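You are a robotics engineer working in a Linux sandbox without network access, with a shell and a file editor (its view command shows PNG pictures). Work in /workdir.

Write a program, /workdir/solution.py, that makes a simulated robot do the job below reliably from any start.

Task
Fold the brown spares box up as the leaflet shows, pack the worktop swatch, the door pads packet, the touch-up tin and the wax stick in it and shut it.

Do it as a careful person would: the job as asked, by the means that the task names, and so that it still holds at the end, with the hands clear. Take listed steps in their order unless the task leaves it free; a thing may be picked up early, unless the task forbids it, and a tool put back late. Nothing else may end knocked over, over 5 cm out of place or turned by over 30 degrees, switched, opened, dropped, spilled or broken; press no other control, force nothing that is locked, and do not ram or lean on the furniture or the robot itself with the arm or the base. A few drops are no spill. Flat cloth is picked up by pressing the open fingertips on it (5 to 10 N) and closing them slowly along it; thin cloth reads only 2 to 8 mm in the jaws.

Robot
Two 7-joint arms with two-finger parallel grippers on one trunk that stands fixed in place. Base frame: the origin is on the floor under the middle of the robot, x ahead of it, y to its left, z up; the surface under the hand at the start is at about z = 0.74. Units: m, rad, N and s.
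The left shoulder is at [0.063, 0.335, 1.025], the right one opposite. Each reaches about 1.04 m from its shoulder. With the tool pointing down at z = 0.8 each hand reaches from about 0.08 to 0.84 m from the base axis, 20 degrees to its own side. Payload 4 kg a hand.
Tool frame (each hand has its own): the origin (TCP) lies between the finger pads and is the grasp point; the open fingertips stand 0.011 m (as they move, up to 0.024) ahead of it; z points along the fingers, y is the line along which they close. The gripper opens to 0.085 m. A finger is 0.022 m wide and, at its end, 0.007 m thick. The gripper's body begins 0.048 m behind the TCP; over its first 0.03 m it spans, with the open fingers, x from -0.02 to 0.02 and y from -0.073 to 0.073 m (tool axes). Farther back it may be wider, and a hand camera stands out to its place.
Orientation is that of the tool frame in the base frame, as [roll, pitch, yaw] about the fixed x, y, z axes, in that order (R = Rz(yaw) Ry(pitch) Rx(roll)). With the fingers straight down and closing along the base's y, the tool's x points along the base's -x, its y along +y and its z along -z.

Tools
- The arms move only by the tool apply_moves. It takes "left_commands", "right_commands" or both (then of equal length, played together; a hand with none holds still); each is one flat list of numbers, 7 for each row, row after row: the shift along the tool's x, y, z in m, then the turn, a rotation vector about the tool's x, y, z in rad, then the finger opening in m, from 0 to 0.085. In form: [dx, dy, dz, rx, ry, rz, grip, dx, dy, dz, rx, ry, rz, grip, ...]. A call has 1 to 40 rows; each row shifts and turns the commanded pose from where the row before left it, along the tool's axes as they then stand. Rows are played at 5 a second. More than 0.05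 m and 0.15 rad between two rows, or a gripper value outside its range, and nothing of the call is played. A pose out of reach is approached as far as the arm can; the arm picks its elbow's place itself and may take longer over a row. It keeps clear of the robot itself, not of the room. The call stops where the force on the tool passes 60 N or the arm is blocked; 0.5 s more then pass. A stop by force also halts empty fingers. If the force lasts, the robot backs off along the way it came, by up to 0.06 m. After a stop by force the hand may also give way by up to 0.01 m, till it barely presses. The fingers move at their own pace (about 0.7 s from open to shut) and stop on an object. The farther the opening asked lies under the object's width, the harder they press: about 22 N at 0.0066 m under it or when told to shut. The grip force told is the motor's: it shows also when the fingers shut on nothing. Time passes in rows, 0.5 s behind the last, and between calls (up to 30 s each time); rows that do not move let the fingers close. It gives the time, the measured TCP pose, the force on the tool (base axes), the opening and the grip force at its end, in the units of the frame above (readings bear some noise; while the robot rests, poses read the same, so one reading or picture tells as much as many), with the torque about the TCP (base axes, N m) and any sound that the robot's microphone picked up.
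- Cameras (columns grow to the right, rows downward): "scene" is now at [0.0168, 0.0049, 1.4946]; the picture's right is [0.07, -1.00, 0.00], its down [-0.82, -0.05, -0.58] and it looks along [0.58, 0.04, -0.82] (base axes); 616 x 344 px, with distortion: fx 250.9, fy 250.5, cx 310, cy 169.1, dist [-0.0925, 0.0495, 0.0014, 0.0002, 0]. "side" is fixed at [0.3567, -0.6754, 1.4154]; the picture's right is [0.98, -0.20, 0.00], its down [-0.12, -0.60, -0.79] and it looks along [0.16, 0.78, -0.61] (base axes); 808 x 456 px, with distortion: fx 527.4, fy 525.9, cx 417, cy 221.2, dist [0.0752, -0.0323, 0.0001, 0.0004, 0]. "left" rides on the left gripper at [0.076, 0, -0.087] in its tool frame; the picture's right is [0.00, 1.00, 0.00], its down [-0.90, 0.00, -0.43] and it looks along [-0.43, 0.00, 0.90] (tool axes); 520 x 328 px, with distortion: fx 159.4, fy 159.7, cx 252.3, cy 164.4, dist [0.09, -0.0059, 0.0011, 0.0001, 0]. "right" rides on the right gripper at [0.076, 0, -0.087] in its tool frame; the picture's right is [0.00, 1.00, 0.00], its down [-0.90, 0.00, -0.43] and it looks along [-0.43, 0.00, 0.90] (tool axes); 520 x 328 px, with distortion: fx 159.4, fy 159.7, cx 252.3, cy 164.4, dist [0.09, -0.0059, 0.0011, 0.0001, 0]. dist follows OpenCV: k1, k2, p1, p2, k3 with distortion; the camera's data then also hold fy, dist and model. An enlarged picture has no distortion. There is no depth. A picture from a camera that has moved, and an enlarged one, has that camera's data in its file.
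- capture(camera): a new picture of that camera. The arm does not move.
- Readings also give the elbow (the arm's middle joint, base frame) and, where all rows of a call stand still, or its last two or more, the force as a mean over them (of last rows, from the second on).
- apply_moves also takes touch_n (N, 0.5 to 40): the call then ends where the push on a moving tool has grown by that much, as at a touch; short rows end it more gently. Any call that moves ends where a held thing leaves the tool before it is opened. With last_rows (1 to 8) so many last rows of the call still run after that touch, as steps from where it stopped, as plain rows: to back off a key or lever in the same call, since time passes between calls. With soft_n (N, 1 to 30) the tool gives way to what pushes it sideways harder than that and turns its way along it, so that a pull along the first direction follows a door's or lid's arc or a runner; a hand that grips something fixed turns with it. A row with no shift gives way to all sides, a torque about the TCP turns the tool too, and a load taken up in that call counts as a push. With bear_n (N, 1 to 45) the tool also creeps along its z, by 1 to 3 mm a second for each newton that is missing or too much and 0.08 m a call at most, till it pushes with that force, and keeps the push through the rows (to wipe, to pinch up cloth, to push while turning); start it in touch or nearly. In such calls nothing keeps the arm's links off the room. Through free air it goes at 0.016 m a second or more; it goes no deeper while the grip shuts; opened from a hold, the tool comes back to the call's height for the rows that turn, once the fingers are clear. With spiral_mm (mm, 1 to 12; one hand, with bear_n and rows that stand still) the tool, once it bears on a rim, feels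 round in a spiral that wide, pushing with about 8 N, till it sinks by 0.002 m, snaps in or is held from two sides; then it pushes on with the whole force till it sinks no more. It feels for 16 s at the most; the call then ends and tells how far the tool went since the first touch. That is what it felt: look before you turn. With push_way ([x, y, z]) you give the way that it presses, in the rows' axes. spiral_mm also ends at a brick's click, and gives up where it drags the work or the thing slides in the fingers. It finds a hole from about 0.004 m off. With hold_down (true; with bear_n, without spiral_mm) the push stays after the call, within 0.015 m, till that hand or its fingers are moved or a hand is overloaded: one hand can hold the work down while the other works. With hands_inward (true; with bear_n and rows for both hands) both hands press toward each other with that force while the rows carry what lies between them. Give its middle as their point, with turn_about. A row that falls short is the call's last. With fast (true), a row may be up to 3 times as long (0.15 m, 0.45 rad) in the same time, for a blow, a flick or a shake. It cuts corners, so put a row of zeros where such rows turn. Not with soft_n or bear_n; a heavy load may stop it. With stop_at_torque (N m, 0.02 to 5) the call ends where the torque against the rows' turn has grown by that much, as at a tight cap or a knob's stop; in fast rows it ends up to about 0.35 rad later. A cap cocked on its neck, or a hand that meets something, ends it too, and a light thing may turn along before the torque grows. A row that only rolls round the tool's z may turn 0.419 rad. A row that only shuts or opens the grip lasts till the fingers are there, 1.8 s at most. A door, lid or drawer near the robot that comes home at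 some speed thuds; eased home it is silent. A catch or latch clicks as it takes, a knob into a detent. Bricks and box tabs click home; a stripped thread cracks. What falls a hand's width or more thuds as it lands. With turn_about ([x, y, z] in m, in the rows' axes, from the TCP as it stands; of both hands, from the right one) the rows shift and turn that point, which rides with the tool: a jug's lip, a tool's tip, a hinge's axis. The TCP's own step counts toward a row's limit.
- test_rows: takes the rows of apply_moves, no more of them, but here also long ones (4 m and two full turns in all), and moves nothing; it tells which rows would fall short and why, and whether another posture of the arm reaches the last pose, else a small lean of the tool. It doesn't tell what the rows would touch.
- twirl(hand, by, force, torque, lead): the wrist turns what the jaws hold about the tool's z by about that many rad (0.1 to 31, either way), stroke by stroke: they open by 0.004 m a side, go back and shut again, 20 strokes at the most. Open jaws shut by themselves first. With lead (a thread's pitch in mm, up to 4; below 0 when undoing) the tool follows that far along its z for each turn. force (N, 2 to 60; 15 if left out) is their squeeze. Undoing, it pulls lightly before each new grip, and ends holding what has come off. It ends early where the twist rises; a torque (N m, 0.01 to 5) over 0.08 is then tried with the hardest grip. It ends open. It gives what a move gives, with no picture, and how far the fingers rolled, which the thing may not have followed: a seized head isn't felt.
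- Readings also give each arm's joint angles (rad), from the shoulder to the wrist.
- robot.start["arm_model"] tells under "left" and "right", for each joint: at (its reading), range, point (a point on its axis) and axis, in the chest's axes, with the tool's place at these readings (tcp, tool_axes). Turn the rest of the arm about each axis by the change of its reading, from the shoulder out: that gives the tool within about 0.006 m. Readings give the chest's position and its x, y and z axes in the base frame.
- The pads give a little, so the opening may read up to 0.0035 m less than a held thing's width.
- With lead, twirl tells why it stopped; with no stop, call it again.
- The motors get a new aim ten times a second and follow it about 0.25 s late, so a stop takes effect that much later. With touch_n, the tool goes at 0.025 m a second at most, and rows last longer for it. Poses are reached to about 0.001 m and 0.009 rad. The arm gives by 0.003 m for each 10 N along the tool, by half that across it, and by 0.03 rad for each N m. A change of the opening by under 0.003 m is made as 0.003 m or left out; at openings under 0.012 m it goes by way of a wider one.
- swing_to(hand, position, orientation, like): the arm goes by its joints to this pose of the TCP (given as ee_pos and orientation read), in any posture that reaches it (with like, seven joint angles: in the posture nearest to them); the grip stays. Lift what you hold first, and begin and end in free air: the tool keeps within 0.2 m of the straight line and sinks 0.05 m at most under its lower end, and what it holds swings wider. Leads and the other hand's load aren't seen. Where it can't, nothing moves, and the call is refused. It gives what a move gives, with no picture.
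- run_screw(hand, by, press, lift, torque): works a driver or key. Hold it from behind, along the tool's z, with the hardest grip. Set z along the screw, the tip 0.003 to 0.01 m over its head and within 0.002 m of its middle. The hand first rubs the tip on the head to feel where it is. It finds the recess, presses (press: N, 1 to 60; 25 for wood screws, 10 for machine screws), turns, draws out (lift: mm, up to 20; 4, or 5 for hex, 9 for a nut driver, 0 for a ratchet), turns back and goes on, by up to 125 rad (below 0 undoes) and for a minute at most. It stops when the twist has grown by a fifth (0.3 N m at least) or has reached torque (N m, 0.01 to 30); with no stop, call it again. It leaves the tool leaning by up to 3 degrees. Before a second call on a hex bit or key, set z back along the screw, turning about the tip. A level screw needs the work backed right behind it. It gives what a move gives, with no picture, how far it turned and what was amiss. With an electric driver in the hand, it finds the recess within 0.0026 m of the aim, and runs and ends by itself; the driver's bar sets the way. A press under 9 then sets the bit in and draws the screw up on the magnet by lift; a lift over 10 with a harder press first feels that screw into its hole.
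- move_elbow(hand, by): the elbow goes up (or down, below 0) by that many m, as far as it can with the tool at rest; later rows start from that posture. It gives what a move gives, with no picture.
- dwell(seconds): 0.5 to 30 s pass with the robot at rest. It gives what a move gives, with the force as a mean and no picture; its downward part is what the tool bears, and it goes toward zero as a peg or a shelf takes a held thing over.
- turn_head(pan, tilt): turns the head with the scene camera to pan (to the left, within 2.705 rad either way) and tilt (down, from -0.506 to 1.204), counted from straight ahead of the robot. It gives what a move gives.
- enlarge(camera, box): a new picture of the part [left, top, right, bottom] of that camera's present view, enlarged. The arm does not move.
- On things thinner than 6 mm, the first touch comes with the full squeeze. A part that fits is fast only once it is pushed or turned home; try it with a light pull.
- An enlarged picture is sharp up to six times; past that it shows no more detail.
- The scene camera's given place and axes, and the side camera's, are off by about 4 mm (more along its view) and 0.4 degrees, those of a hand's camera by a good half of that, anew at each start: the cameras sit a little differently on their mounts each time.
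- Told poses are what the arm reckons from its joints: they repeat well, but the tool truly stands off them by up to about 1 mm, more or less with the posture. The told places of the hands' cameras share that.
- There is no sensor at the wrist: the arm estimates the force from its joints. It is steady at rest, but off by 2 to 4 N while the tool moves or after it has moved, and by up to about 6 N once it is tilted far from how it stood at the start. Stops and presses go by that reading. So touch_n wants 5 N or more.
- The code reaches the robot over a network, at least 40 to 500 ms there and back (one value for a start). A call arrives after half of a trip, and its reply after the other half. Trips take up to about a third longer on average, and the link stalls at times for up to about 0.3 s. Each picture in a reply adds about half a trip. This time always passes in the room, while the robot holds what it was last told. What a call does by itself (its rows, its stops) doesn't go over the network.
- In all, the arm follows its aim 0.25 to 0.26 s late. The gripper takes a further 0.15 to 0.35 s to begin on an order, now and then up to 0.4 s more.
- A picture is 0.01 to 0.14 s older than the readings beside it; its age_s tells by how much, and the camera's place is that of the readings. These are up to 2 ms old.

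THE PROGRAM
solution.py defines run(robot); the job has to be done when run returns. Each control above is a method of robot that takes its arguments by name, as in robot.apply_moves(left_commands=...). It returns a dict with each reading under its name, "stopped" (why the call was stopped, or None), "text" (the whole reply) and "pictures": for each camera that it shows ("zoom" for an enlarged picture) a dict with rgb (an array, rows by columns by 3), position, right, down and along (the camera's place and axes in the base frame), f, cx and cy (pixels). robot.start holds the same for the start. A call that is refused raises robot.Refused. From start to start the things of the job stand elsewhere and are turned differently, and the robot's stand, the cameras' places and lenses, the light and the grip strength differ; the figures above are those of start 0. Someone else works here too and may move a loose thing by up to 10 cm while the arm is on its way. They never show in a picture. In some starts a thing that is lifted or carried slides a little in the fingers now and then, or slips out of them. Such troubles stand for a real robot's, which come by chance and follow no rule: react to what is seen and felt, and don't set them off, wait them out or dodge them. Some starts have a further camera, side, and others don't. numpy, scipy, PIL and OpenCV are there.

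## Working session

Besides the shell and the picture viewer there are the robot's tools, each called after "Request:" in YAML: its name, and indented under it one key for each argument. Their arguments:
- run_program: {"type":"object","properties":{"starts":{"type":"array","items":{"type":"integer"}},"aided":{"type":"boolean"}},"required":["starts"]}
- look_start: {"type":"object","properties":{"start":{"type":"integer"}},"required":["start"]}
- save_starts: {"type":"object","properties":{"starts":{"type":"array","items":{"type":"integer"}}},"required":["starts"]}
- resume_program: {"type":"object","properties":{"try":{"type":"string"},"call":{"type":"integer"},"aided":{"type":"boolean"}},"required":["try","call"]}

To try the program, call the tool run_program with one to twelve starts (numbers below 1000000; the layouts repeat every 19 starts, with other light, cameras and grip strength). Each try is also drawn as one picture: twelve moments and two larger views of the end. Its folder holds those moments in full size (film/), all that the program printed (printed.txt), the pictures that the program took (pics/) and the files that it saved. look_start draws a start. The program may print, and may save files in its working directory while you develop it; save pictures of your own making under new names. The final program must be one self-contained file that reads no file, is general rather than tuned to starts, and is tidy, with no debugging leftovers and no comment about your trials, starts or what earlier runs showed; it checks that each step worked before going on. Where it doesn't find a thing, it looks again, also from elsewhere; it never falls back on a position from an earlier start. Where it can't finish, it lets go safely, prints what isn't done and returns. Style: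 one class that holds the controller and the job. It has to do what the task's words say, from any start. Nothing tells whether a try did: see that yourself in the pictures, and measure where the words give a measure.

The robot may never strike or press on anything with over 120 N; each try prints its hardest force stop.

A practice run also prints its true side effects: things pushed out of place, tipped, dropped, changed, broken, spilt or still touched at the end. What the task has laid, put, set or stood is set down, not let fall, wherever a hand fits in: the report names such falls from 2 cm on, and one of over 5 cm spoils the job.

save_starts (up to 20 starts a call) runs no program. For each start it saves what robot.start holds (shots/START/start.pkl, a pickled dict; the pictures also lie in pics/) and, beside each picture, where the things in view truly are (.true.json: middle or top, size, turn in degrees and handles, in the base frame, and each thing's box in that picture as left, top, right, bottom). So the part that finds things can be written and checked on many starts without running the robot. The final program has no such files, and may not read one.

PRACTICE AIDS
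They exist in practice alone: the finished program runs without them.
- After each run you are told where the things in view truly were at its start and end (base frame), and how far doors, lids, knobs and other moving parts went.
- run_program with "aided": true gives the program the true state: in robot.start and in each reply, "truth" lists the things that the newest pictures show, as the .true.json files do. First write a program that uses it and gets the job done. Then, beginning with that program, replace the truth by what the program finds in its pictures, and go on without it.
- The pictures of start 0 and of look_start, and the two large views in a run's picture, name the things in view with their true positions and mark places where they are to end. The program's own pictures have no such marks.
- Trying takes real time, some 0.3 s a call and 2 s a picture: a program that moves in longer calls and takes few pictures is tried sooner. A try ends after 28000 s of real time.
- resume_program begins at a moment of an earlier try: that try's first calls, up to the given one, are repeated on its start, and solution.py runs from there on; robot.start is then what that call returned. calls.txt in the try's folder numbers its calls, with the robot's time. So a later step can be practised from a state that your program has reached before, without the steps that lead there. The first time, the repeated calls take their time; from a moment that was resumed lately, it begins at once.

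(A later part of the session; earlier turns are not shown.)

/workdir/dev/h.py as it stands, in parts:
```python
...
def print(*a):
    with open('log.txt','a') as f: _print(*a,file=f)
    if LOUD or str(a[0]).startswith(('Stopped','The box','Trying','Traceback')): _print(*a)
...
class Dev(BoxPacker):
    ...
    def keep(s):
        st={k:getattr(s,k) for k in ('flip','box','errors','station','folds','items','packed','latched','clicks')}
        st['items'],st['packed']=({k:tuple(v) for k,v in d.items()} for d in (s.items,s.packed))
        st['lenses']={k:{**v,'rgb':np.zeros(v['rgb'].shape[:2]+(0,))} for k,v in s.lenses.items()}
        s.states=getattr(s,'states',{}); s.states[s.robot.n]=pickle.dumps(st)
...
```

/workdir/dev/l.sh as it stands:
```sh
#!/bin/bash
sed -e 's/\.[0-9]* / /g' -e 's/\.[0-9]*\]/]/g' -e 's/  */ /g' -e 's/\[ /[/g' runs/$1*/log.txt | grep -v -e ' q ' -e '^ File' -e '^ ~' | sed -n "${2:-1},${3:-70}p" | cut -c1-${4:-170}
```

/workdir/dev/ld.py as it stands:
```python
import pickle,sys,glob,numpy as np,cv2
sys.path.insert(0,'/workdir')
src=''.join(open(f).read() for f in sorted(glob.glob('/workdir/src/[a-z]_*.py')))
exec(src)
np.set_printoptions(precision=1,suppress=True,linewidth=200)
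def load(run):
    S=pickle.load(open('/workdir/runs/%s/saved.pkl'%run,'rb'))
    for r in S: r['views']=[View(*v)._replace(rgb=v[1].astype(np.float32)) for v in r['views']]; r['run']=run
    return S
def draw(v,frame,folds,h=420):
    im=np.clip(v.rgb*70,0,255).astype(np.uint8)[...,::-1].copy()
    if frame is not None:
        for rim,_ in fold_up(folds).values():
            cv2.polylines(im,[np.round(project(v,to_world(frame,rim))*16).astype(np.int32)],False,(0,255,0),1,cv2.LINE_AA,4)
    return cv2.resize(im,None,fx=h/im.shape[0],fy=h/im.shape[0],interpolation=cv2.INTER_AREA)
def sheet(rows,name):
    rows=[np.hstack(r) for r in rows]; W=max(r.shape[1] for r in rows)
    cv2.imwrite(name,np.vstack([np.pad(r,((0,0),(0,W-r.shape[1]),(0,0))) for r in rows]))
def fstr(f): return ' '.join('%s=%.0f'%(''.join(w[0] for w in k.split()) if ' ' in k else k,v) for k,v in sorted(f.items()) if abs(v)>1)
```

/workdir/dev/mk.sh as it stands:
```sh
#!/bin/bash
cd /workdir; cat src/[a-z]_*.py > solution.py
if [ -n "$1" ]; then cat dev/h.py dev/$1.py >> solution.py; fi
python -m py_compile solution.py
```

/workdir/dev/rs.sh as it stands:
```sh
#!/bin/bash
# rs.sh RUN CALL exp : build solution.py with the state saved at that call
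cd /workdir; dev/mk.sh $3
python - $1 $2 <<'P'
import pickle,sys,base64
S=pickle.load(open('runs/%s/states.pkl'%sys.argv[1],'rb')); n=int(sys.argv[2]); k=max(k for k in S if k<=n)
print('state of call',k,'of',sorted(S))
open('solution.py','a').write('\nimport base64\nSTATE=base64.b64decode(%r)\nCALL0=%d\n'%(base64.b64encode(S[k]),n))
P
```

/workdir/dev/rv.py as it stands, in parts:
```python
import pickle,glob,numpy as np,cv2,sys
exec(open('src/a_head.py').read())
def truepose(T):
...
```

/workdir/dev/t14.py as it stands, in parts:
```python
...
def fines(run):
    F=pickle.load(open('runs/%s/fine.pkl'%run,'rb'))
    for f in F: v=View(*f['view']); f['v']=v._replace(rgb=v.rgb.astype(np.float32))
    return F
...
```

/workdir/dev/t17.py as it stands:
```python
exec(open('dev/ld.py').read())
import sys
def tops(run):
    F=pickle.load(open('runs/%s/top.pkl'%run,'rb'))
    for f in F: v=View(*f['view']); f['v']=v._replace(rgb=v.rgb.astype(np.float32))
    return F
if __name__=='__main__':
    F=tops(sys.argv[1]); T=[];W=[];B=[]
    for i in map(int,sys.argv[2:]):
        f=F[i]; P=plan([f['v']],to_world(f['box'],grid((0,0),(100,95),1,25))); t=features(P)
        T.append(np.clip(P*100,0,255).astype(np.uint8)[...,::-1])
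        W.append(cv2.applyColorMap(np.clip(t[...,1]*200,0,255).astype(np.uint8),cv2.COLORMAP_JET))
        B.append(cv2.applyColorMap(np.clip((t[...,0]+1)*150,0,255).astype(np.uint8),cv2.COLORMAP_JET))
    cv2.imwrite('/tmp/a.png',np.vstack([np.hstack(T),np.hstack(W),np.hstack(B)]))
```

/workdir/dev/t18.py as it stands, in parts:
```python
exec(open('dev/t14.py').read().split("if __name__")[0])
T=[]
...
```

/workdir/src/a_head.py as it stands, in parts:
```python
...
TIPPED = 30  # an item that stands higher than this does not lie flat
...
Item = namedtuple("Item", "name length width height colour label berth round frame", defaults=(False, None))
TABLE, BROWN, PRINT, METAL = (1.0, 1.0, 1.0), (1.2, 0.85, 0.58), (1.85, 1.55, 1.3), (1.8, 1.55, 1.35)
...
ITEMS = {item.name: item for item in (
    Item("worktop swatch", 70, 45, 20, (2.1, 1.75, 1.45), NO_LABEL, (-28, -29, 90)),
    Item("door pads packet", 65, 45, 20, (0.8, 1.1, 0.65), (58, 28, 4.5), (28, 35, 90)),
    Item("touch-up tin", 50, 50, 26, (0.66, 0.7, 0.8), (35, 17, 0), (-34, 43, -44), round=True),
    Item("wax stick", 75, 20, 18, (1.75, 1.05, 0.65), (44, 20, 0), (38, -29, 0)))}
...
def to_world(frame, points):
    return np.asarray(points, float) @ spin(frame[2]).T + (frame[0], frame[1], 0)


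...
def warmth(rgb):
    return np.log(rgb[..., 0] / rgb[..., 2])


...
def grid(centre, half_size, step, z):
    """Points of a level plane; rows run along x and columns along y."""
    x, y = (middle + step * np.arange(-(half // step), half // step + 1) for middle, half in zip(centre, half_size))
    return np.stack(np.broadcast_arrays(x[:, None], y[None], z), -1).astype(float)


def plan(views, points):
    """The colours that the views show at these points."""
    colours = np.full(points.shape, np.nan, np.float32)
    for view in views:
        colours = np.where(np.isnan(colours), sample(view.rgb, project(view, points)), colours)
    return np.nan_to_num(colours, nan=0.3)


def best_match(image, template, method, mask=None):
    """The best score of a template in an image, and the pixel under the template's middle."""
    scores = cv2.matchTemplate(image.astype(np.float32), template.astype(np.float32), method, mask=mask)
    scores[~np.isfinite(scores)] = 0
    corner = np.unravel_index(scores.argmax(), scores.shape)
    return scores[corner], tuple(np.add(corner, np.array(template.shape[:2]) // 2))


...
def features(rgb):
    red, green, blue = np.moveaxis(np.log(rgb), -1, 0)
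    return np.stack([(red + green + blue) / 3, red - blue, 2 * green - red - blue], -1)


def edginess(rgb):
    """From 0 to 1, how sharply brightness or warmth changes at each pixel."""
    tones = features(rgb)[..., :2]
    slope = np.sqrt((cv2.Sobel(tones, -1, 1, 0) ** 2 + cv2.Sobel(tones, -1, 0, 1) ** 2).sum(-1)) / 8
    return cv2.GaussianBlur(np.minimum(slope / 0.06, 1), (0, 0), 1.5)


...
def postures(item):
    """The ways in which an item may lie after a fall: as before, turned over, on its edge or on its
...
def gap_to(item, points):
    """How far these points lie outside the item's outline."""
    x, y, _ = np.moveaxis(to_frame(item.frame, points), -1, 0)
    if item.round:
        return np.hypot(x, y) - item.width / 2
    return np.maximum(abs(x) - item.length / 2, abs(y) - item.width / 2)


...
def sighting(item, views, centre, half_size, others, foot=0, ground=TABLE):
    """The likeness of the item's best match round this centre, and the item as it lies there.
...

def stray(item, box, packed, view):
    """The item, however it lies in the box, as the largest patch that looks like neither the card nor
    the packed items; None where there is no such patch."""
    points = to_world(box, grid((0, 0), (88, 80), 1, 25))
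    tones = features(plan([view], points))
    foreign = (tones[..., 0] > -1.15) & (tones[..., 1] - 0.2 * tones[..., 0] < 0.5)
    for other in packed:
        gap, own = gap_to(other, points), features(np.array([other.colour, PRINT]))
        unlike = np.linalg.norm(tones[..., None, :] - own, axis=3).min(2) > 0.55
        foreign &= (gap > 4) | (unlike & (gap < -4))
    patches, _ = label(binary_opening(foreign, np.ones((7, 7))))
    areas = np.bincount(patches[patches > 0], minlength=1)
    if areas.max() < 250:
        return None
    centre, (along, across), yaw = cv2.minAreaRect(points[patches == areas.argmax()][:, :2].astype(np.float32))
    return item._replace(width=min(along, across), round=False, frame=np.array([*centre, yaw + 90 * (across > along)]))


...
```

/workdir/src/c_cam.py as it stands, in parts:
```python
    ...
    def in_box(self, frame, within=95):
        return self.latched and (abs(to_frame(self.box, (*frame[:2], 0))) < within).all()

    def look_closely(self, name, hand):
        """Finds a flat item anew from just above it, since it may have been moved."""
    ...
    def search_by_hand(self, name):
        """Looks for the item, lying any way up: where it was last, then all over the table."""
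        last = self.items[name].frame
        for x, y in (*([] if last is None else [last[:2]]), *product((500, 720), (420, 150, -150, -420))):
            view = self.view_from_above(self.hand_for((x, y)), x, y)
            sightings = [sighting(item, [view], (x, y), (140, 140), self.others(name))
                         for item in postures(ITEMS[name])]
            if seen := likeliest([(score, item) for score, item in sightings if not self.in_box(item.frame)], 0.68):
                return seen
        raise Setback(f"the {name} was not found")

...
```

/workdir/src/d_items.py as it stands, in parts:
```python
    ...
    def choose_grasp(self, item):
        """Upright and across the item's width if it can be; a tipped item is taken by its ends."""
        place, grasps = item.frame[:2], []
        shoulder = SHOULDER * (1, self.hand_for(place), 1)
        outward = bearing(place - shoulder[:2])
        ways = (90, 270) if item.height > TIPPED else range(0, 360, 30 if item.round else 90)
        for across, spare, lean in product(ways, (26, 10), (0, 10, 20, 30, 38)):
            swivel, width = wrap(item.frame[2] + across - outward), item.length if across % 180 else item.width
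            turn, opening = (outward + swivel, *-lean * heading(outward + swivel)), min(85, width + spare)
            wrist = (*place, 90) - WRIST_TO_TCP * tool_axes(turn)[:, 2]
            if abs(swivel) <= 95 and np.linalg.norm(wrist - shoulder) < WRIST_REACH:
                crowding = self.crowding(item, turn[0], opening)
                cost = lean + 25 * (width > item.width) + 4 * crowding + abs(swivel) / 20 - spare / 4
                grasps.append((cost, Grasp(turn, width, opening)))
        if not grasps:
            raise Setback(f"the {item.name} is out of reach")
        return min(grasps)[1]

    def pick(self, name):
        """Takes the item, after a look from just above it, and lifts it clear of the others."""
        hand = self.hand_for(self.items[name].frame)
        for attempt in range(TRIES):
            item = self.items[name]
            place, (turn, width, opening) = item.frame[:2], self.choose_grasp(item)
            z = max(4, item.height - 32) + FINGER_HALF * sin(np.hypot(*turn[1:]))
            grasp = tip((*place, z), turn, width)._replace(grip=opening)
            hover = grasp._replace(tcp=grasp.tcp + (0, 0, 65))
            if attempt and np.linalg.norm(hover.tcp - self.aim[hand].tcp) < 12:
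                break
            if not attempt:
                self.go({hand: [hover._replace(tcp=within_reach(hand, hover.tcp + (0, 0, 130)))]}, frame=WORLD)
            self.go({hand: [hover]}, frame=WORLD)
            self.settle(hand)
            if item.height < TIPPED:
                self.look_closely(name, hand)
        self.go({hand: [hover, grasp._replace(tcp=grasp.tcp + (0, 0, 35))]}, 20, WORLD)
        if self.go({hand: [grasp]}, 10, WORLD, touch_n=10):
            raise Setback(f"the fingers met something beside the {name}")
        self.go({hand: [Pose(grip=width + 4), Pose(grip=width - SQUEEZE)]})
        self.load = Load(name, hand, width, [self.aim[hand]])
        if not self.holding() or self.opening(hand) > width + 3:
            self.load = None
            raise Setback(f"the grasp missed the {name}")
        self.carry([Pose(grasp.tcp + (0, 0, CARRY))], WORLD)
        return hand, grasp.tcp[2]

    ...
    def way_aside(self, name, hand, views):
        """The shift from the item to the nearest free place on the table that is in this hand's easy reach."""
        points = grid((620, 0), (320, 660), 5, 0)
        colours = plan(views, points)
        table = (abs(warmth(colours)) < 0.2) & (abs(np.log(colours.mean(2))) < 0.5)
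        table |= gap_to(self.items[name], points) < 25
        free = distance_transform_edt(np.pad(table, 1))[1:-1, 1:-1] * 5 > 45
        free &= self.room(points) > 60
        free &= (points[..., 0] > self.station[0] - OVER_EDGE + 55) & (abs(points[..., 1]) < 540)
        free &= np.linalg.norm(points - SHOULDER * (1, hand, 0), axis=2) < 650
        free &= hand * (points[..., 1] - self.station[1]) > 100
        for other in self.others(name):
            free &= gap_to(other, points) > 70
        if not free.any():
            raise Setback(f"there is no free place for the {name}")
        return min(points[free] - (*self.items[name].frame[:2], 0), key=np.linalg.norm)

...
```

```bash
cd /workdir; dev/l.sh 090 1 160 110 | grep -v -e ' match .* f[34]' 
```

```text
#289 t576 == pack the worktop swatch
#294 t581 items door h20L [644 407 234 ][0 1] touc h26L [451 -356 2 ][-1 0] work h20 [568 -358 165 ][-1 1] wax
 match work h20 l f0 s92 [569 -358 165 ]
#305 t602 drop -3 at [-0 -79 91]
Trying to pack the worktop swatch: test drop.
#315 t611 truth wor [-0 -2] z13
#315 t611 box [462 -60 -0] err [0 1 -0] 
 stray (array([-1 , -1]), 'yaw90 w46')
 stray (array([-1.2, -1]), 'yaw87 w46')
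 match work h20 l f0 s95 [609 -380 88 ]
 match work h20 l f0 s95 [609 -380 88 ]
 match work h45 l f0 s62 [601 -379 86 ]
 match work h70 l f0 s68 [668 -238 116 ]
#357 t682 items door h20L [644 407 234 ][0 1] touc h26L [451 -356 2 ][-1 0] work h20 [609 -380 88 ][-0 1 ] wax
 match work h20 l f0 s94 [610 -380 88]
#374 t710 packed at [-27 -26 ] 90
#380 t716 box [461 -60 -0] err [-0 1 -0] 
#380 t716 == pack the door pads packet
#385 t722 items door h20L [644 407 234 ][0 1] touc h26L [451 -356 2 ][-1 0] wax h18L [583 -481 126 ][-1 1 ]
 match door h20L r f0 s87 [643 406 234 ]
#398 t751 drop -10 at [80 42 90]
Trying to pack the door pads packet: test drop.
#408 t761 truth doo [72 43] z25
#408 t761 box [462 -60 -0] err [0 1 -0] 
 stray (array([76 , 46]), 'yaw90 w22')
 stray (array([70.5, 44]), 'yaw90 w21')
 !425 stopped in row 5 (left hand): the force on the tool changed by as much as was asked; the commanded pose 
 !439 stopped in row 11 (left hand): the force on the tool changed by as much as was asked; the commanded pose
#447 t820 box [462 -60 -0] err [-0 0 0] 
 stray (array([38.5, 43]), 'yaw90 w43')
 stray (array([39.5, 44]), 'yaw90 w43')
 match door h20 l f0 s92 [607 -380 90 ]
 match door h45 l f0 s63 [620 -379 90 ]
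 match door h65 l f0 s63 [611 -362 -2 ]
#483 t882 items door h20 [607 -380 90 ][-2 1 ] touc h26L [451 -356 2 ][-1 0] wax h18L [583 -481 126 ][-1 1 ]
 match door h20 l f0 s91 [609 -378 88 ]
#500 t912 packed at [28 35] 90
#506 t918 box [463 -60 -0] err [0 0 0] 
#506 t918 == pack the touch-up tin
#511 t923 items touc h26L [451 -356 2 ][-1 0] wax h18L [583 -481 126 ][-1 1 ]
 match touc h26L l f0 s91 [451 -356 2 ]
#522 t942 drop -4 at [-14 -79 91]
Trying to pack the touch-up tin: test drop.
#532 t950 truth tou [-62 -32] z44
#532 t950 box [462 -60 -0] err [-0 0 0] 
 stray (array([-71.5, -34 ]), 'yaw89 w33')
 stray (array([-71.5, -33 ]), 'yaw89 w33')
 !549 stopped in row 8 (left hand): the force on the tool changed by as much as was asked; the commanded pose 
 match touc h26L l f0 s65 [407 -381 2 ]
 match touc h26 l f0 s61 [406 -382 90 ]
#578 t1019 items touc h26 [406 -382 90 ][-0 -2] wax h18L [583 -481 126 ][-1 1 ]
 match touc h26 l f0 s68 [407 -382 90 ]
 match touc h26L l f0 s65 [413 -382 0 ]
 match touc h26 l f0 s61 [408 -382 90 ]
#599 t1047 items touc h26 [408 -382 90 ][-0 -1] wax h18L [583 -481 126 ][-1 1 ]
 match touc h26 l f0 s68 [409 -382 90 ]
 !609 stopped in row 4 (left hand): the force on the tool changed by as much as was asked; the commanded pose 
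 match touc h26L l f0 s66 [415 -380 2 ]
 match touc h26 l f0 s62 [410 -380 90 ]
#621 t1075 items touc h26 [410 -380 90 ][0 -0] wax h18L [583 -481 126 ][-1 1 ]
 match touc h26 l f0 s69 [410 -381 90 ]
 match touc h26L l f0 s64 [414 -381 2 ]
 match touc h26 l f0 s61 [410 -381 90 ]
#642 t1104 items touc h26 [410 -381 90 ][0 -1] wax h18L [583 -481 126 ][-1 1 ]
 match touc h26 l f0 s69 [409 -382 90 ]
 !652 stopped in row 4 (left hand): the force on the tool changed by as much as was asked; the commanded pose 
 match touc h26L l f0 s66 [416 -381 2 ]
 match touc h26 l f0 s62 [411 -381 90 ]
#664 t1132 items touc h26 [411 -381 90 ][0 -1] wax h18L [583 -481 126 ][-1 1 ]
 match touc h26 l f0 s68 [410 -382 90 ]
 !674 stopped in row 4 (left hand): the force on the tool changed by as much as was asked; the commanded pose 
Traceback Traceback (most recent call last):
 try: f(s)
 try: steps(s,'pack the worktop','pack the wax'); s.survey(); pic('packed'); steps(s,'shut')
 for x in L[i:j+1]: s.see_through(x)
 s.say('==',step.what); BoxPacker.see_through(s,step)
 step.act()
 BoxPacker.pack(s,name); f=s.packed[name].frame; s.say(' packed at',to_frame(s.box,(*f[:2],0))[:2],'%.0f'%f[2]
KeyError: 'touch-up tin'
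```

View /workdir/runs/090_start1916/sheet.png

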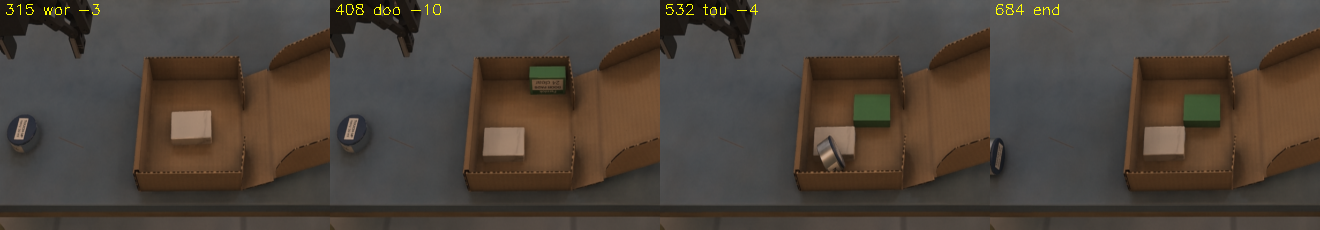

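```bash
cd /workdir; sed -i 's/25 \* (width > item.width)/25 * (width != item.width)/' src/d_items.py; sed -i "s/'packed','latched','clicks')/'packed','latched','clicks','fallen')/; s/BoxPacker.pack(s,name); f=s.packed\[name\].frame;/BoxPacker.pack(s,name); f=s.packed[name].frame if name in s.packed else (0,0,0);/" dev/h.py
(echo 'DROP={"wor":[6],"doo":[10,7],"tou":[-4],"wax":[-1]}'; cat dev/drops.py) > dev/x14.py; dev/rs.sh 075_start1916 289 x14
```

```text
state of call 289 of [24, 34, 52, 77, 101, 113, 125, 137, 149, 201, 225, 249, 272, 289, 319, 347, 375, 405, 428]
```

Request:
resume_program:
  try: "runs/075_start1916"
  call: 289
  aided: true

```text
start 1916: the program ran to its end; ended at 890 s after 208 calls; force stops 0; side effects: spare pads was dropped, not set down; door pads packet was let fall 13 cm into its place; picture: runs/091_start1916/film.png
truly, at the start (base frame, m): brown spares box middle [0.543, 0.092, 0.741], turned -159.0 degrees; worktop swatch middle [0.57, 0.36, 0.75], turned 15.0 degrees; brown spares box inside top [0.543, 0.09, 0.743], turned -159.0 degrees; door pads packet middle [0.644, -0.406, 0.75], turned 126.0 degrees; touch-up tin middle [0.453, 0.357, 0.753], turned 178.0 degrees; wax stick middle [0.585, 0.482, 0.749], turned -127.0 degrees; brown spares box right side middle [0.431, 0.049, 0.741], turned to 0.0 degrees (shut 90.0, open 0.0); brown spares box right back ear middle [0.472, -0.056, 0.741], turned to 0.0 degrees (shut 90.0, open 0.0); brown spares box right front ear middle [0.391, 0.154, 0.741], turned to -0.0 degrees (shut 90.0, open 0.0); brown spares box right lid wing middle [0.522, -0.159, 0.741], turned to 0.0 degrees (shut 90.0, open 0.0); brown spares box inner wall middle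 [0.48, 0.256, 0.741], turned to -0.0 degrees (shut 90.0, open 0.0); brown spares box back wall middle [0.583, -0.015, 0.741], turned to -0.0 degrees (shut 90.0, open 0.0); brown spares box wall top middle [0.491, 0.227, 0.741], turned to -0.0 degrees (shut 90.0, open 0.0); brown spares box left front ear middle [0.613, 0.239, 0.741], turned to -0.0 degrees (shut 90.0, open 0.0); brown spares box front wall middle [0.502, 0.198, 0.741], turned to -0.0 degrees (shut 90.0, open 0.0); brown spares box lid middle [0.622, -0.117, 0.741], turned to 0.0 degrees (shut 90.0, open 0.0)
truly, at the end (base frame, m): brown spares box middle [0.402, 0.061, 0.741], turned -180.0 degrees; worktop swatch middle [0.374, 0.091, 0.753], turned -91.0 degrees; brown spares box inside top [0.402, 0.059, 0.743], turned -180.0 degrees; door pads packet middle [0.6, -0.416, 0.762], turned 70.0 degrees; touch-up tin middle [0.453, 0.357, 0.753], turned 178.0 degrees; wax stick middle [0.585, 0.482, 0.749], turned -127.0 degrees; brown spares box lid flap middle [0.403, -0.227, 0.859], turned to 51.2 degrees (shut 90.0, open 0.0); brown spares box lid middle [0.403, -0.149, 0.8], turned to 1.8 degrees (shut 90.0, open 0.0); brown spares box wall top middle [0.402, 0.144, 0.797], turned to 82.9 degrees (shut 90.0, open 0.0); brown spares box right lid wing middle [0.319, -0.143, 0.821], turned to 96.9 degrees (shut 90.0, open 0.0); brown spares box left lid wing middle [0.487, -0.143, 0.821], turned to 98.0 degrees (shut 90.0, open 0.0); brown spares box front wall middle [0.402, 0.148, 0.769], turned to 89.5 degrees (shut 90.0, open 0.0); brown spares box inner wall middle [0.402, 0.14, 0.77], turned to 96.3 degrees (shut 90.0, open 0.0)
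truly, parts that move: brown spares box right side turns from 90 (shut) to 0 (open) degrees: 0 at the start, 0 to 89.1 on the way, 89.1 at the end; brown spares box right back ear turns from 90 (shut) to 0 (open) degrees: 0 at the start, 0 to 82.2 on the way, 82.2 at the end; brown spares box right front ear turns from 90 (shut) to 0 (open) degrees: -0 at the start, -0 to 89.9 on the way, 89.6 at the end; brown spares box right lid wing turns from 90 (shut) to 0 (open) degrees: 0 at the start, 0 to 96.9 on the way, 96.9 at the end; brown spares box inner wall turns from 90 (shut) to 0 (open) degrees: -0 at the start, -0 to 96.3 on the way, 96.3 at the end; brown spares box back wall turns from 90 (shut) to 0 (open) degrees: -0 at the start, -0 to 26.9 on the way, 24.3 at the end; brown spares box wall top turns from 90 (shut) to 0 (open) degrees: -0 at the start, -0 to 83 on the way, 82.9 at the end; brown spares box left front ear turns from 90 (shut) to 0 (open) degrees: -0 at the start, -0 to 89.9 on the way, 89.9 at the end
Trying to pack the worktop swatch: test drop.
Trying to pack the door pads packet: test drop.
Traceback     self.park(close or name, views)
    ~~~~~~~~~^^^^^^^^^^^^^^^^^^^^^^
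  File "solution.py", line 931, in park
    self.set_down(z, 14)
    ~~~~~~~~~~~~~^^^^^^^
  File "solution.py", line 891, in set_down
    self.go({hand: [Pose((*self.aim[hand].tcp[:2], z - 1))]}, 10, WORLD, touch_n=8)
    ~~~~~~~^^^^^^^^^^^^^^^^^^^^^^^^^^^^^^^^^^^^^^^^^^^^^^^^^^^^^^^^^^^^^^^^^^^^^^^^
  File "solution.py", line 1552, in go
    return g(ways,*a,**k)
  File "solution.py", line 541, in go
    return self.play(paths, step, **options)
           ~~~~~~~~~^^^^^^^^^^^^^^^^^^^^^^^^
  File "solution.py", line 559, in play
    self.go(idle, 5, WORLD)
    ~~~~~~~^^^^^^^^^^^^^^^^
  File "solution.py", line 1545, in go
    if s.load and DROP.get(s.load.name[:3]) and len(ways[s.load.hand])==3 and ways[s.load.hand][0].tcp is not None:
                                                    ~~~~^^^^^^^^^^^^^
KeyError: 1
```

```bash
cd /workdir; dev/l.sh 091 1 200 100 | grep -v -e ' match .* f[34]' -e 'match.* s[56]' 
```

```text
#289 t576 == pack the worktop swatch
#294 t580 items door h20L [644 407 234 ][0 1] touc h26L [451 -356 2 ][-1 0] work h20 [568 -358 165 ]
 match work h20 l f0 s92 [569 -358 165 ]
#305 t604 drop 6 at [2 -90 91]
Trying to pack the worktop swatch: test drop.
#315 t613 truth wor [2 -157] z10
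#315 t613 box [462 -61 -0] err [0 0 -0] 
 stray None
#326 t629 draw [-0 71 0 ]
#332 t635 box [462 -60 -0] err [0 0 -0] 
#344 t654 box [462 10 -0] err [0 1 0] 
 match work h20 l f0 s93 [462 -216 90 ]
 match work h20 l f0 s93 [462 -216 90 ]
#353 t670 items door h20L [644 408 234 ][0 2] touc h26L [451 -356 2 ][-1 0] work h20 [462 -216 90 ][
 match work h20 l f0 s92 [462 -217 90 ]
#366 t694 draw [-0 -70 0 ]
#372 t699 box [462 10 -0] err [0 1 0] 
#384 t718 box [463 -58 0] err [-0 1 0] 
 match work h20 l f0 s94 [609 -380 90 ]
 match work h20 l f0 s94 [609 -380 90 ]
#392 t730 items door h20L [644 407 234 ][0 1] touc h26L [451 -356 2 ][-1 0] work h20 [609 -380 90 ][
 match work h20 l f0 s94 [610 -380 90]
#409 t756 packed at [-28 -26] 90
#415 t761 box [462 -58 -0 ] err [-0 1 -0 ] 
#415 t761 == pack the door pads packet
#420 t766 items door h20L [644 407 234 ][0 1] touc h26L [451 -356 2 ][-1 0] wax h18L [583 -481 126 ]
 match door h20L r f0 s87 [643 406 234 ]
#433 t794 drop 10 at [102 43 90]
Trying to pack the door pads packet: test drop.
#443 t804 truth doo [109 43] z22
#443 t804 box [462 -58 0] err [-0 1 0] 
 stray None
#454 t820 draw [-60 -1 -0 ]
#460 t824 box [462 -58 -0 ] err [-0 1 -0 ] 
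#472 t843 box [402 -59 0 ] err [-0 1 0 ] 
 match door h45 r f0 s88 [571 -13 90 ]
 match door h65 r f0 s75 [571 -6 90 ]
#481 t858 items door h45 [571 -13 90 ][-0 1] touc h26L [451 -356 2 ][-1 0] wax h18L [583 -481 126 ][
 !491 stopped in row 5 (right hand): the force on the tool changed by as much as was asked; the comm
Traceback self.park(close or name, views)
 self.set_down(z, 14)
 self.go({hand: [Pose((*self.aim[hand].tcp[:2], z - 1))]}, 10, WORLD, touch_n=8)
 return g(ways,*a,**k)
 return self.play(paths, step, **options)
 self.go(idle, 5, WORLD)
 if s.load and DROP.get(s.load.name[:3]) and len(ways[s.load.hand])==3 and ways[s.load.hand][0].tcp 
KeyError: 1
```

View /workdir/runs/091_start1916/sheet.png

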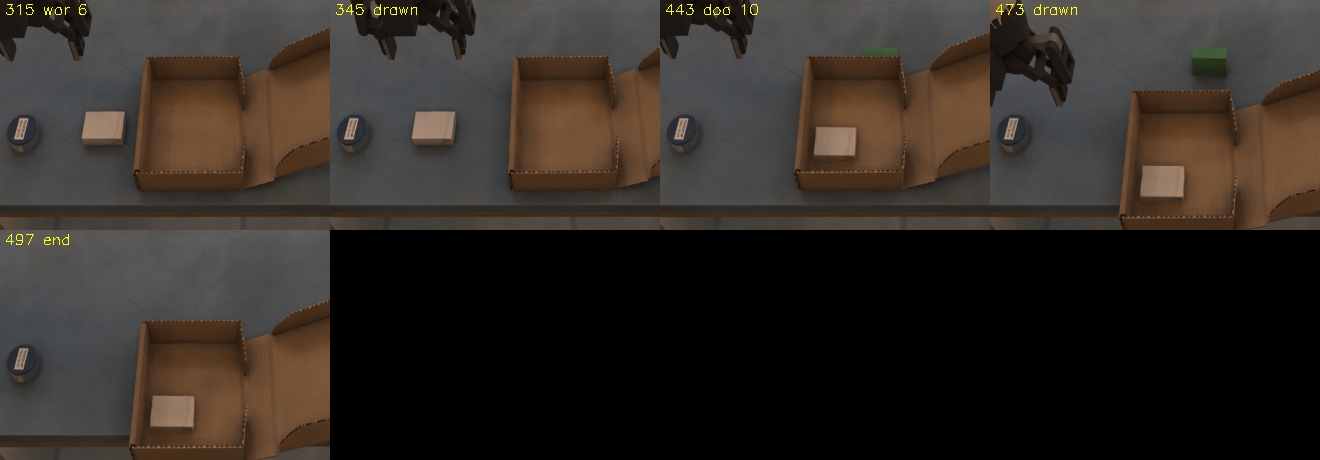

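```bash
cd /workdir; sed -i 's/len(ways\[s.load.hand\])==3/len(ways.get(s.load.hand,()))==3/' dev/drops.py
(echo 'DROP={"doo":[10,7],"tou":[-4],"wax":[-1]}'; cat dev/drops.py) > dev/x14.py; dev/rs.sh 075_start1916 289 x14
```

```text
state of call 289 of [24, 34, 52, 77, 101, 113, 125, 137, 149, 201, 225, 249, 272, 289, 319, 347, 375, 405, 428]
```

Request:
resume_program:
  try: "runs/075_start1916"
  call: 289
  aided: true

```text
start 1916: the program ran to its end; ended at 1274 s after 475 calls; force stops 0; side effects: none; picture: runs/092_start1916/film.png
truly, at the start (base frame, m): brown spares box middle [0.543, 0.092, 0.741], turned -159.0 degrees; worktop swatch middle [0.57, 0.36, 0.75], turned 15.0 degrees; brown spares box inside top [0.543, 0.09, 0.743], turned -159.0 degrees; door pads packet middle [0.644, -0.406, 0.75], turned 126.0 degrees; touch-up tin middle [0.453, 0.357, 0.753], turned 178.0 degrees; wax stick middle [0.585, 0.482, 0.749], turned -127.0 degrees; brown spares box right side middle [0.431, 0.049, 0.741], turned to 0.0 degrees (shut 90.0, open 0.0); brown spares box right back ear middle [0.472, -0.056, 0.741], turned to 0.0 degrees (shut 90.0, open 0.0); brown spares box right front ear middle [0.391, 0.154, 0.741], turned to -0.0 degrees (shut 90.0, open 0.0); brown spares box right lid wing middle [0.522, -0.159, 0.741], turned to 0.0 degrees (shut 90.0, open 0.0); brown spares box inner wall middle [0.48, 0.256, 0.741], turned to -0.0 degrees (shut 90.0, open 0.0); brown spares box back wall middle [0.583, -0.015, 0.741], turned to -0.0 degrees (shut 90.0, open 0.0); brown spares box wall top middle [0.491, 0.227, 0.741], turned to -0.0 degrees (shut 90.0, open 0.0); brown spares box left front ear middle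 [0.613, 0.239, 0.741], turned to -0.0 degrees (shut 90.0, open 0.0); brown spares box front wall middle [0.502, 0.198, 0.741], turned to -0.0 degrees (shut 90.0, open 0.0); brown spares box lid middle [0.622, -0.117, 0.741], turned to 0.0 degrees (shut 90.0, open 0.0)
truly, at the end (base frame, m): brown spares box middle [0.464, -0.01, 0.741], turned 178.0 degrees; worktop swatch middle [0.436, 0.021, 0.753], turned 89.0 degrees; brown spares box inside top [0.464, -0.012, 0.743], turned 178.0 degrees; door pads packet middle [0.49, -0.048, 0.753], turned 88.0 degrees; touch-up tin middle [0.448, 0.02, 0.776], turned 121.0 degrees; wax stick middle [0.585, 0.482, 0.749], turned -127.0 degrees; brown spares box lid flap middle [0.454, -0.307, 0.841], turned to 51.2 degrees (shut 90.0, open 0.0); brown spares box right lid wing middle [0.373, -0.217, 0.811], turned to 96.9 degrees (shut 90.0, open 0.0); brown spares box lid middle [0.457, -0.224, 0.79], turned to 1.7 degrees (shut 90.0, open 0.0); brown spares box left lid wing middle [0.541, -0.222, 0.811], turned to 97.9 degrees (shut 90.0, open 0.0); brown spares box back wall middle [0.46, -0.122, 0.751], turned to 19.6 degrees (shut 90.0, open 0.0)
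truly, parts that move: brown spares box right side turns from 90 (shut) to 0 (open) degrees: 0 at the start, 0 to 89.8 on the way, 89.7 at the end; brown spares box right back ear turns from 90 (shut) to 0 (open) degrees: 0 at the start, 0 to 82.3 on the way, 82 at the end; brown spares box right front ear turns from 90 (shut) to 0 (open) degrees: -0 at the start, -0 to 89.9 on the way, 89.6 at the end; brown spares box right lid wing turns from 90 (shut) to 0 (open) degrees: 0 at the start, 0 to 96.9 on the way, 96.9 at the end; brown spares box inner wall turns from 90 (shut) to 0 (open) degrees: -0 at the start, -0 to 96.3 on the way, 96.3 at the end; brown spares box back wall turns from 90 (shut) to 0 (open) degrees: -0 at the start, -0 to 26.9 on the way, 19.6 at the end; brown spares box wall top turns from 90 (shut) to 0 (open) degrees: -0 at the start, -0 to 83 on the way, 82.9 at the end; brown spares box left front ear turns from 90 (shut) to 0 (open) degrees: -0 at the start, -0 to 89.9 on the way, 89.9 at the end
Trying to pack the door pads packet: test drop.
Trying to pack the door pads packet: test drop.
Trying to pack the touch-up tin: test drop.
Trying to pack the touch-up tin: the fingers met something beside the touch-up tin.
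Trying to pack the touch-up tin: a pose was out of reach.
Trying to pack the touch-up tin: the touch-up tin is not where it was.
Trying to pack the touch-up tin: the touch-up tin is not where it was.
Traceback Traceback (most recent call last):
  File "solution.py", line 1493, in guarded
    try: f(s)
         ~^^^
  File "solution.py", line 1567, in job
    try: steps(s,'pack the worktop','pack the wax'); s.survey(); pic('packed'); steps(s,'shut')
         ~~~~~^^^^^^^^^^^^^^^^^^^^^^^^^^^^^^^^^^^^^
  File "solution.py", line 1498, in steps
    for x in L[i:j+1]: s.see_through(x)
                       ~~~~~~~~~~~~~^^^
  File "solution.py", line 1473, in see_through
    s.say('==',step.what); BoxPacker.see_through(s,step)
                           ~~~~~~~~~~~~~~~~~~~~~^^^^^^^^
  File "solution.py", line 1379, in see_through
    raise Setback(f"{TRIES} tries to {step.what} failed")
<run_path>.Setback: 5 tries to pack the touch-up tin failed
```

```bash
cd /workdir; r=$(ls -d runs/09* | tail -1); echo $r; cp $r/sheet.png /tmp/a.png; dev/l.sh ${r:5:3} 1 220 100 | grep -v -e ' match .* f[34]' -e 'match.* s[56]' -e ' box \['
```

```text
runs/092_start1916
#289 t576 == pack the worktop swatch
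#294 t581 items door h20L [644 407 234 ][0 1] touc h26L [451 -356 2 ][-1 0] work h20 [568 -358 165 ]
 match work h20 l f0 s92 [569 -358 165 ]
#311 t611 packed at [-28 -24] 88
#317 t616 == pack the door pads packet
#322 t621 items door h20L [644 407 234 ][0 1] touc h26L [451 -356 2 ][-1 0] wax h18L [583 -481 126 ]
 match door h20L r f0 s87 [643 405 234 ]
#335 t649 drop 10 at [101 43 90]
Trying to pack the door pads packet: test drop.
#345 t658 truth doo [114 41] z22
 stray None
#356 t672 draw [-60 0 0 ]
 match door h45 r f0 s88 [576 -18 81 ]
 match door h65 r f0 s76 [575 -25 81 ]
#383 t713 items door h45 [576 -18 81 ][-0 0] touc h26L [451 -356 2 ][-1 0] wax h18L [583 -481 126 ][
 !393 stopped in row 5 (right hand): the force on the tool changed by as much as was asked; the comm
#397 t743 draw [60 0 0 ]
 match door h20L r f0 s85 [700 372 261 ]
#423 t778 items door h20L [700 372 261 ][-0 0] touc h26L [451 -356 2 ][-1 0] wax h18L [583 -481 126 
 match door h20L r f0 s86 [700 371 261 ]
#436 t807 drop 7 at [99 42 90]
Trying to pack the door pads packet: test drop.
#446 t816 truth doo [139 42] z10
 stray None
#457 t832 draw [-59 -1 -0 ]
 match door h20 r f0 s89 [600 -14 90 ]
#484 t872 items door h20 [600 -14 90 ][-0 0] touc h26L [451 -356 2 ][-1 0] wax h18L [583 -481 126 ][
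 match door h20 r f0 s89 [600 -13 90 ]
#497 t898 draw [60 -0 -0 ]
 match door h20 r f0 s87 [707 369 90 ]
#523 t933 items door h20 [707 369 90 ][-0 0] touc h26L [451 -356 2 ][-1 0] wax h18L [583 -481 126 ][
 match door h20 r f0 s88 [707 367 90 ]
#542 t969 packed at [28 35] 92
#548 t975 == pack the touch-up tin
#553 t980 items touc h26L [451 -356 2 ][-1 0] wax h18L [583 -481 126 ][-1 1 ]
 match touc h26L l f0 s92 [451 -356 2 ]
#564 t999 drop -4 at [-15 -79 91]
Trying to pack the touch-up tin: test drop.
#574 t1006 truth tou [-15 0] z36
 stray (array([-18.3, 20 ]), 'yaw178 w14')
 stray (array([-16.3, 19 ]), 'yaw178 w13')
 !591 stopped in row 5 (left hand): the force on the tool changed by as much as was asked; the comma
 !602 stopped in row 11 (left hand): the force on the tool changed by as much as was asked; the comm
 stray None
#638 t1110 items touc h26 [363 -101 0 ][-82 -11 ] wax h18L [583 -481 126 ][-1 1 ]
 !647 stopped in row 2 (left hand): the force on the tool changed by as much as was asked; the comma
Trying to pack the touch-up tin: the fingers met something beside the touch-up tin.
 stray None
#677 t1160 items touc h26 [231 -173 0 ][-215 -83] wax h18L [583 -481 126 ][-1 1 ]
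 !685 left hand out of reach, approached as far as the arm can: row 1 (row 1: joint 4 at its end (1 
Trying to pack the touch-up tin: a pose was out of reach.
#702 t1194 items touc h26 [298 -177 2 ][-148 -87] wax h18L [583 -481 126 ][-1 1 ]
Trying to pack the touch-up tin: the touch-up tin is not where it was.
#718 t1215 draw [-0 69 -0 ]
#745 t1252 items touc h26 [157 -113 0 ][-290 -93 ] wax h18L [583 -481 126 ][-1 1 ]
Trying to pack the touch-up tin: the touch-up tin is not where it was.
Traceback Traceback (most recent call last):
 try: f(s)
 try: steps(s,'pack the worktop','pack the wax'); s.survey(); pic('packed'); steps(s,'shut')
 for x in L[i:j+1]: s.see_through(x)
 s.say('==',step.what); BoxPacker.see_through(s,step)
 raise Setback(f"{TRIES} tries to {step.what} failed")
<run_path>.Setback: 5 tries to pack the touch-up tin failed
```

View /tmp/a.png

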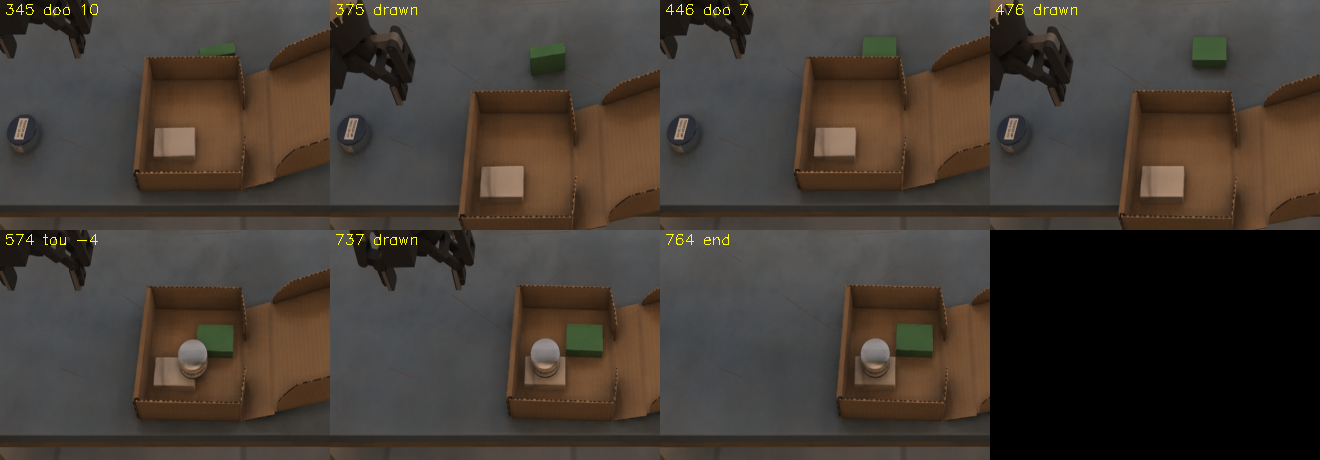

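```bash
cd /workdir; grep 'match touc h26 ' runs/092*/log.txt | cut -c1-70; python dev/t17.py 092_start1916 0 2 3 4; python - <<'P'
exec(open('/workdir/dev/t17.py').read().split("if __name__")[0])
F=tops('092_start1916')
for i in (1,2,3,4):
    f=F[i]; t=features(plan([f['v']],to_world(f['box'],grid((0,0),(88,80),1,25))))
    print(i); 
    for y in (-50,-35,-20,-5,10,20): print('  y',y,(100*t[88-25,80+y]).round().astype(int),(100*t[88-12,80+y]).round().astype(int))
print(features(np.array([ITEMS['worktop swatch'].colour,PRINT]))*100)
P
```

```text
      match touc h26 l f0 s57 [ 363.4 -101.     0. ]
      match touc h26 l f0 s62 [363.4 -83.8   0. ]
      match touc h26 l f0 s63 [363.4 -74.8   0. ]
      match touc h26 l f0 s58 [ 231.4 -173.8    0. ]
      match touc h26 l f0 s64 [ 228.4 -203.8    0. ]
      match touc h26 l f0 s64 [ 227.6 -227.8    0. ]
      match touc h26 l f0 s64 [ 298.8 -177.6    2. ]
      match touc h26 l f0 s63 [ 262.8 -158.8   79. ]
      match touc h26 l f0 s50 [ 214.  -132.6    0. ]
      match touc h26 l f0 s57 [ 157.8 -113.     0. ]
1
  y -50 [27 46  2] [30 42  1]
  y -35 [50 38 -1] [48 39  1]
  y -20 [53 39  0] [50 37 -1]
  y -5 [51 37  0] [50 36 -1]
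  y 10 [-30  78   7] [-20  75   6]
  y 20 [-5 76  7] [-3 77  8]
2
  y -50 [24 47  2] [24 44  2]
  y -35 [41 41  0] [36 39  0]
  y -20 [46 43  2] [10 38  5]
  y -5 [78 37  2] [ 2 25  2]
  y 10 [81 34  0] [ 9 27  3]
  y 20 [71 43  3] [ 9 30  4]
3
  y -50 [13 49  2] [15 43  0]
  y -35 [37 42  1] [31 39  0]
  y -20 [40 42  3] [16 32  4]
  y -5 [77 37  1] [10 21  3]
  y 10 [62 44  1] [ 0 17  6]
  y 20 [57 47  2] [-9 26  9]
4
  y -50 [35 43  2] [ 9 33  5]
  y -35 [78 30 -1] [ 4 27  4]
  y -20 [68 40  3] [-3 24  3]
  y -5 [ 1 47  2] [-13  37  -1]
  y 10 [-38  78   7] [-39  78   9]
  y 20 [-14  76   7] [-26  80   7]
[[55.8 37.   0.6]
 [43.9 35.3 -0.1]]
```

View /tmp/a.png

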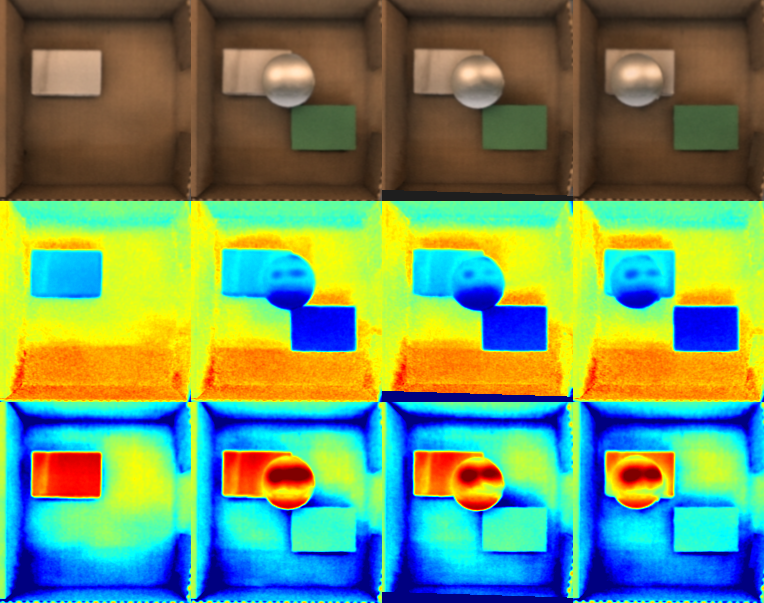

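```bash
cd /workdir; python - <<'P'
def sub(f,a,b):
    s=open(f).read(); assert s.count(a)==1,(f,a,s.count(a)); open(f,'w').write(s.replace(a,b))
a='src/a_head.py'; c='src/c_cam.py'; d='src/d_items.py'
sub(a,'''def stray(item, box, packed, view):
    """The item, however it lies in the box, as the largest patch that looks like neither the card nor
    the packed items; None where there is no such patch."""
    points = to_world(box, grid((0, 0), (88, 80), 1, 25))
    tones = features(plan([view], points))
''','''def bare_table(views, points):
    colours = plan(views, points)
    return (abs(warmth(colours)) < 0.2) & (abs(np.log(colours.mean(2))) < 0.5)


def lies_free(item, view):
    """Whether the table shows most of the way round the item."""
    points = grid(item.frame, (70, 70), 2, 0)
    return bare_table([view], points)[abs(gap_to(item, points) - 18) < 6].mean() > 0.6


def stray(item, box, packed, view):
    """The item, however it lies in the box: the tin by its round outline, if that shows, or else the
    largest patch that looks like neither the card nor the packed items. None where there is neither."""
    points = to_world(box, grid((0, 0), (88, 80), 1, 25))
    colours = plan([view], points)
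    if item.round:
        circle = abs(np.linalg.norm(grid((0, 0), (31, 31), 1, 0), axis=2) - item.width / 2 - 1) < 2
        score, pixel = best_match(edginess(colours), circle, cv2.TM_CCOEFF_NORMED)
        if score > 0.4:
            return item._replace(frame=np.array([*points[pixel][:2], 0]))
    tones = features(colours)
''')
sub(d,'''        colours = plan(views, points)
        table = (abs(warmth(colours)) < 0.2) & (abs(np.log(colours.mean(2))) < 0.5)
        table |= gap_to(self.items[name], points) < 25
''','''        table = bare_table(views, points) | (gap_to(self.items[name], points) < 25)
''')
sub(c,"for score, item in sightings if not self.in_box(item.frame)], 0.68):","for score, item in sightings if lies_free(item, view)], 0.68):")
sub(d,'''            if item.height < TIPPED:
                self.look_closely(name, hand)''','''            if name not in self.fallen:
                self.look_closely(name, hand)''')
P
cat > dev/t21.py <<'E'
exec(open('dev/t17.py').read().split("if __name__")[0]); exec(open('dev/t14.py').read().split("if __name__")[0])
tin=ITEMS['touch-up tin']
for run in ('088','089','090','092'):
  o=[]
  for i,f in enumerate(tops(run+'_start1916')):
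    pts=to_world(f['box'],grid((0,0),(88,80),1,25)); col=plan([f['v']],pts)
    circle = abs(np.linalg.norm(grid((0, 0), (31, 31), 1, 0), axis=2) - 26) < 2
    s,p=best_match(edginess(col),circle,cv2.TM_CCOEFF_NORMED)
    o.append('%s%.0f%s'%(f['item'][0][0],100*s,(np.array(p)-(88,80)).tolist() if s>.3 else ''))
  print(run,*o)
for run in ('087','088','089','090','091','092'):
  o=[]
  for f in fines(run+'_start1916'):
    v=f['v']
    if v.camera=='scene' or f['foot'] or v.origin[2]<280: continue
    best=[]
    for p in postures(ITEMS[f['item'][0]]):
        s,it=sighting(p,[v],(v.origin[0]-16,v.origin[1]),(140,140),[Item(*x) for x in f['others']])
        pts=grid(it.frame,(70,70),2,0); share=bare_table([v],pts)[abs(gap_to(it,pts)-18)<6].mean()
        if s>0.68: best.append('h%d%s %.0f/%.0f'%(p.height,'L'*any(p.label),100*s,100*share))
    o.append(f['item'][0][:3]+' '+','.join(best))
  print(run,'; '.join(o))
E
python dev/t21.py
```

```text
088 w31[-10, -11] w34[-10, -12] d34[-26, -13] d26 d33[-26, -11] d26 d34[-26, -12] d26 t32[-27, -12] t29 t31[-28, -13] t31[-29, -37] w32[-29, -12] w27 w45[-21, 31] w43[-21, 31] w46[-9, 8] w45[-9, 8]
089 d33[-27, -13] d26 d32[-30, -16] d26 d33[-29, -20] d26 d34[-29, -23] d27 d34[-29, -25] d25 t33[-27, -13] t27 t40[45, -18] t41[45, -18] w47[-34, 44] w41[-35, 44] w47[-34, 43] w44[-34, 44]
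090 w32[0, 11] w33[0, 11] d34[-26, -15] d25 d34[39, 32] d34[41, 34] t33[27, 23] t26
092 d34[-26, -14] d33[-27, -14] t38[-27, -41] t37[-28, -40] t31[28, 27] t31[29, 47]
087 doo h45 88/93,h65 76/90; tou h26 88/100; tou h26 91/94; tou h26 89/94; tou h26 73/0; tou ; tou ; tou h26 70/0; tou h26 70/0; tou h26 70/0; tou ; tou ; tou h26 71/1; tou h26 69/0; tou h26 72/0; tou ; tou ; tou h26 71/0; tou h26 93/86
088 tou h26L 72/99,h26 86/96
089 tou h26L 94/100,h26 74/99; wax h18L 92/100,h75 72/89
090 wor h20 95/99,h20 95/99,h70 68/100; doo h20 92/100; tou h26 76/100; tou h26 76/99; tou h26 78/100; tou h26 77/100; tou h26 78/100
091 wor h20 93/97,h20 93/97; wor h20 95/99,h20 95/99; doo h45 88/92,h65 76/90
092 doo h45 89/91,h65 77/90; doo h20L 86/98; doo h20 90/99; doo h20 88/98; tou h26 71/0; tou ; tou ; tou h26 72/0; tou h26 74/0; tou h26 79/0; tou 
```

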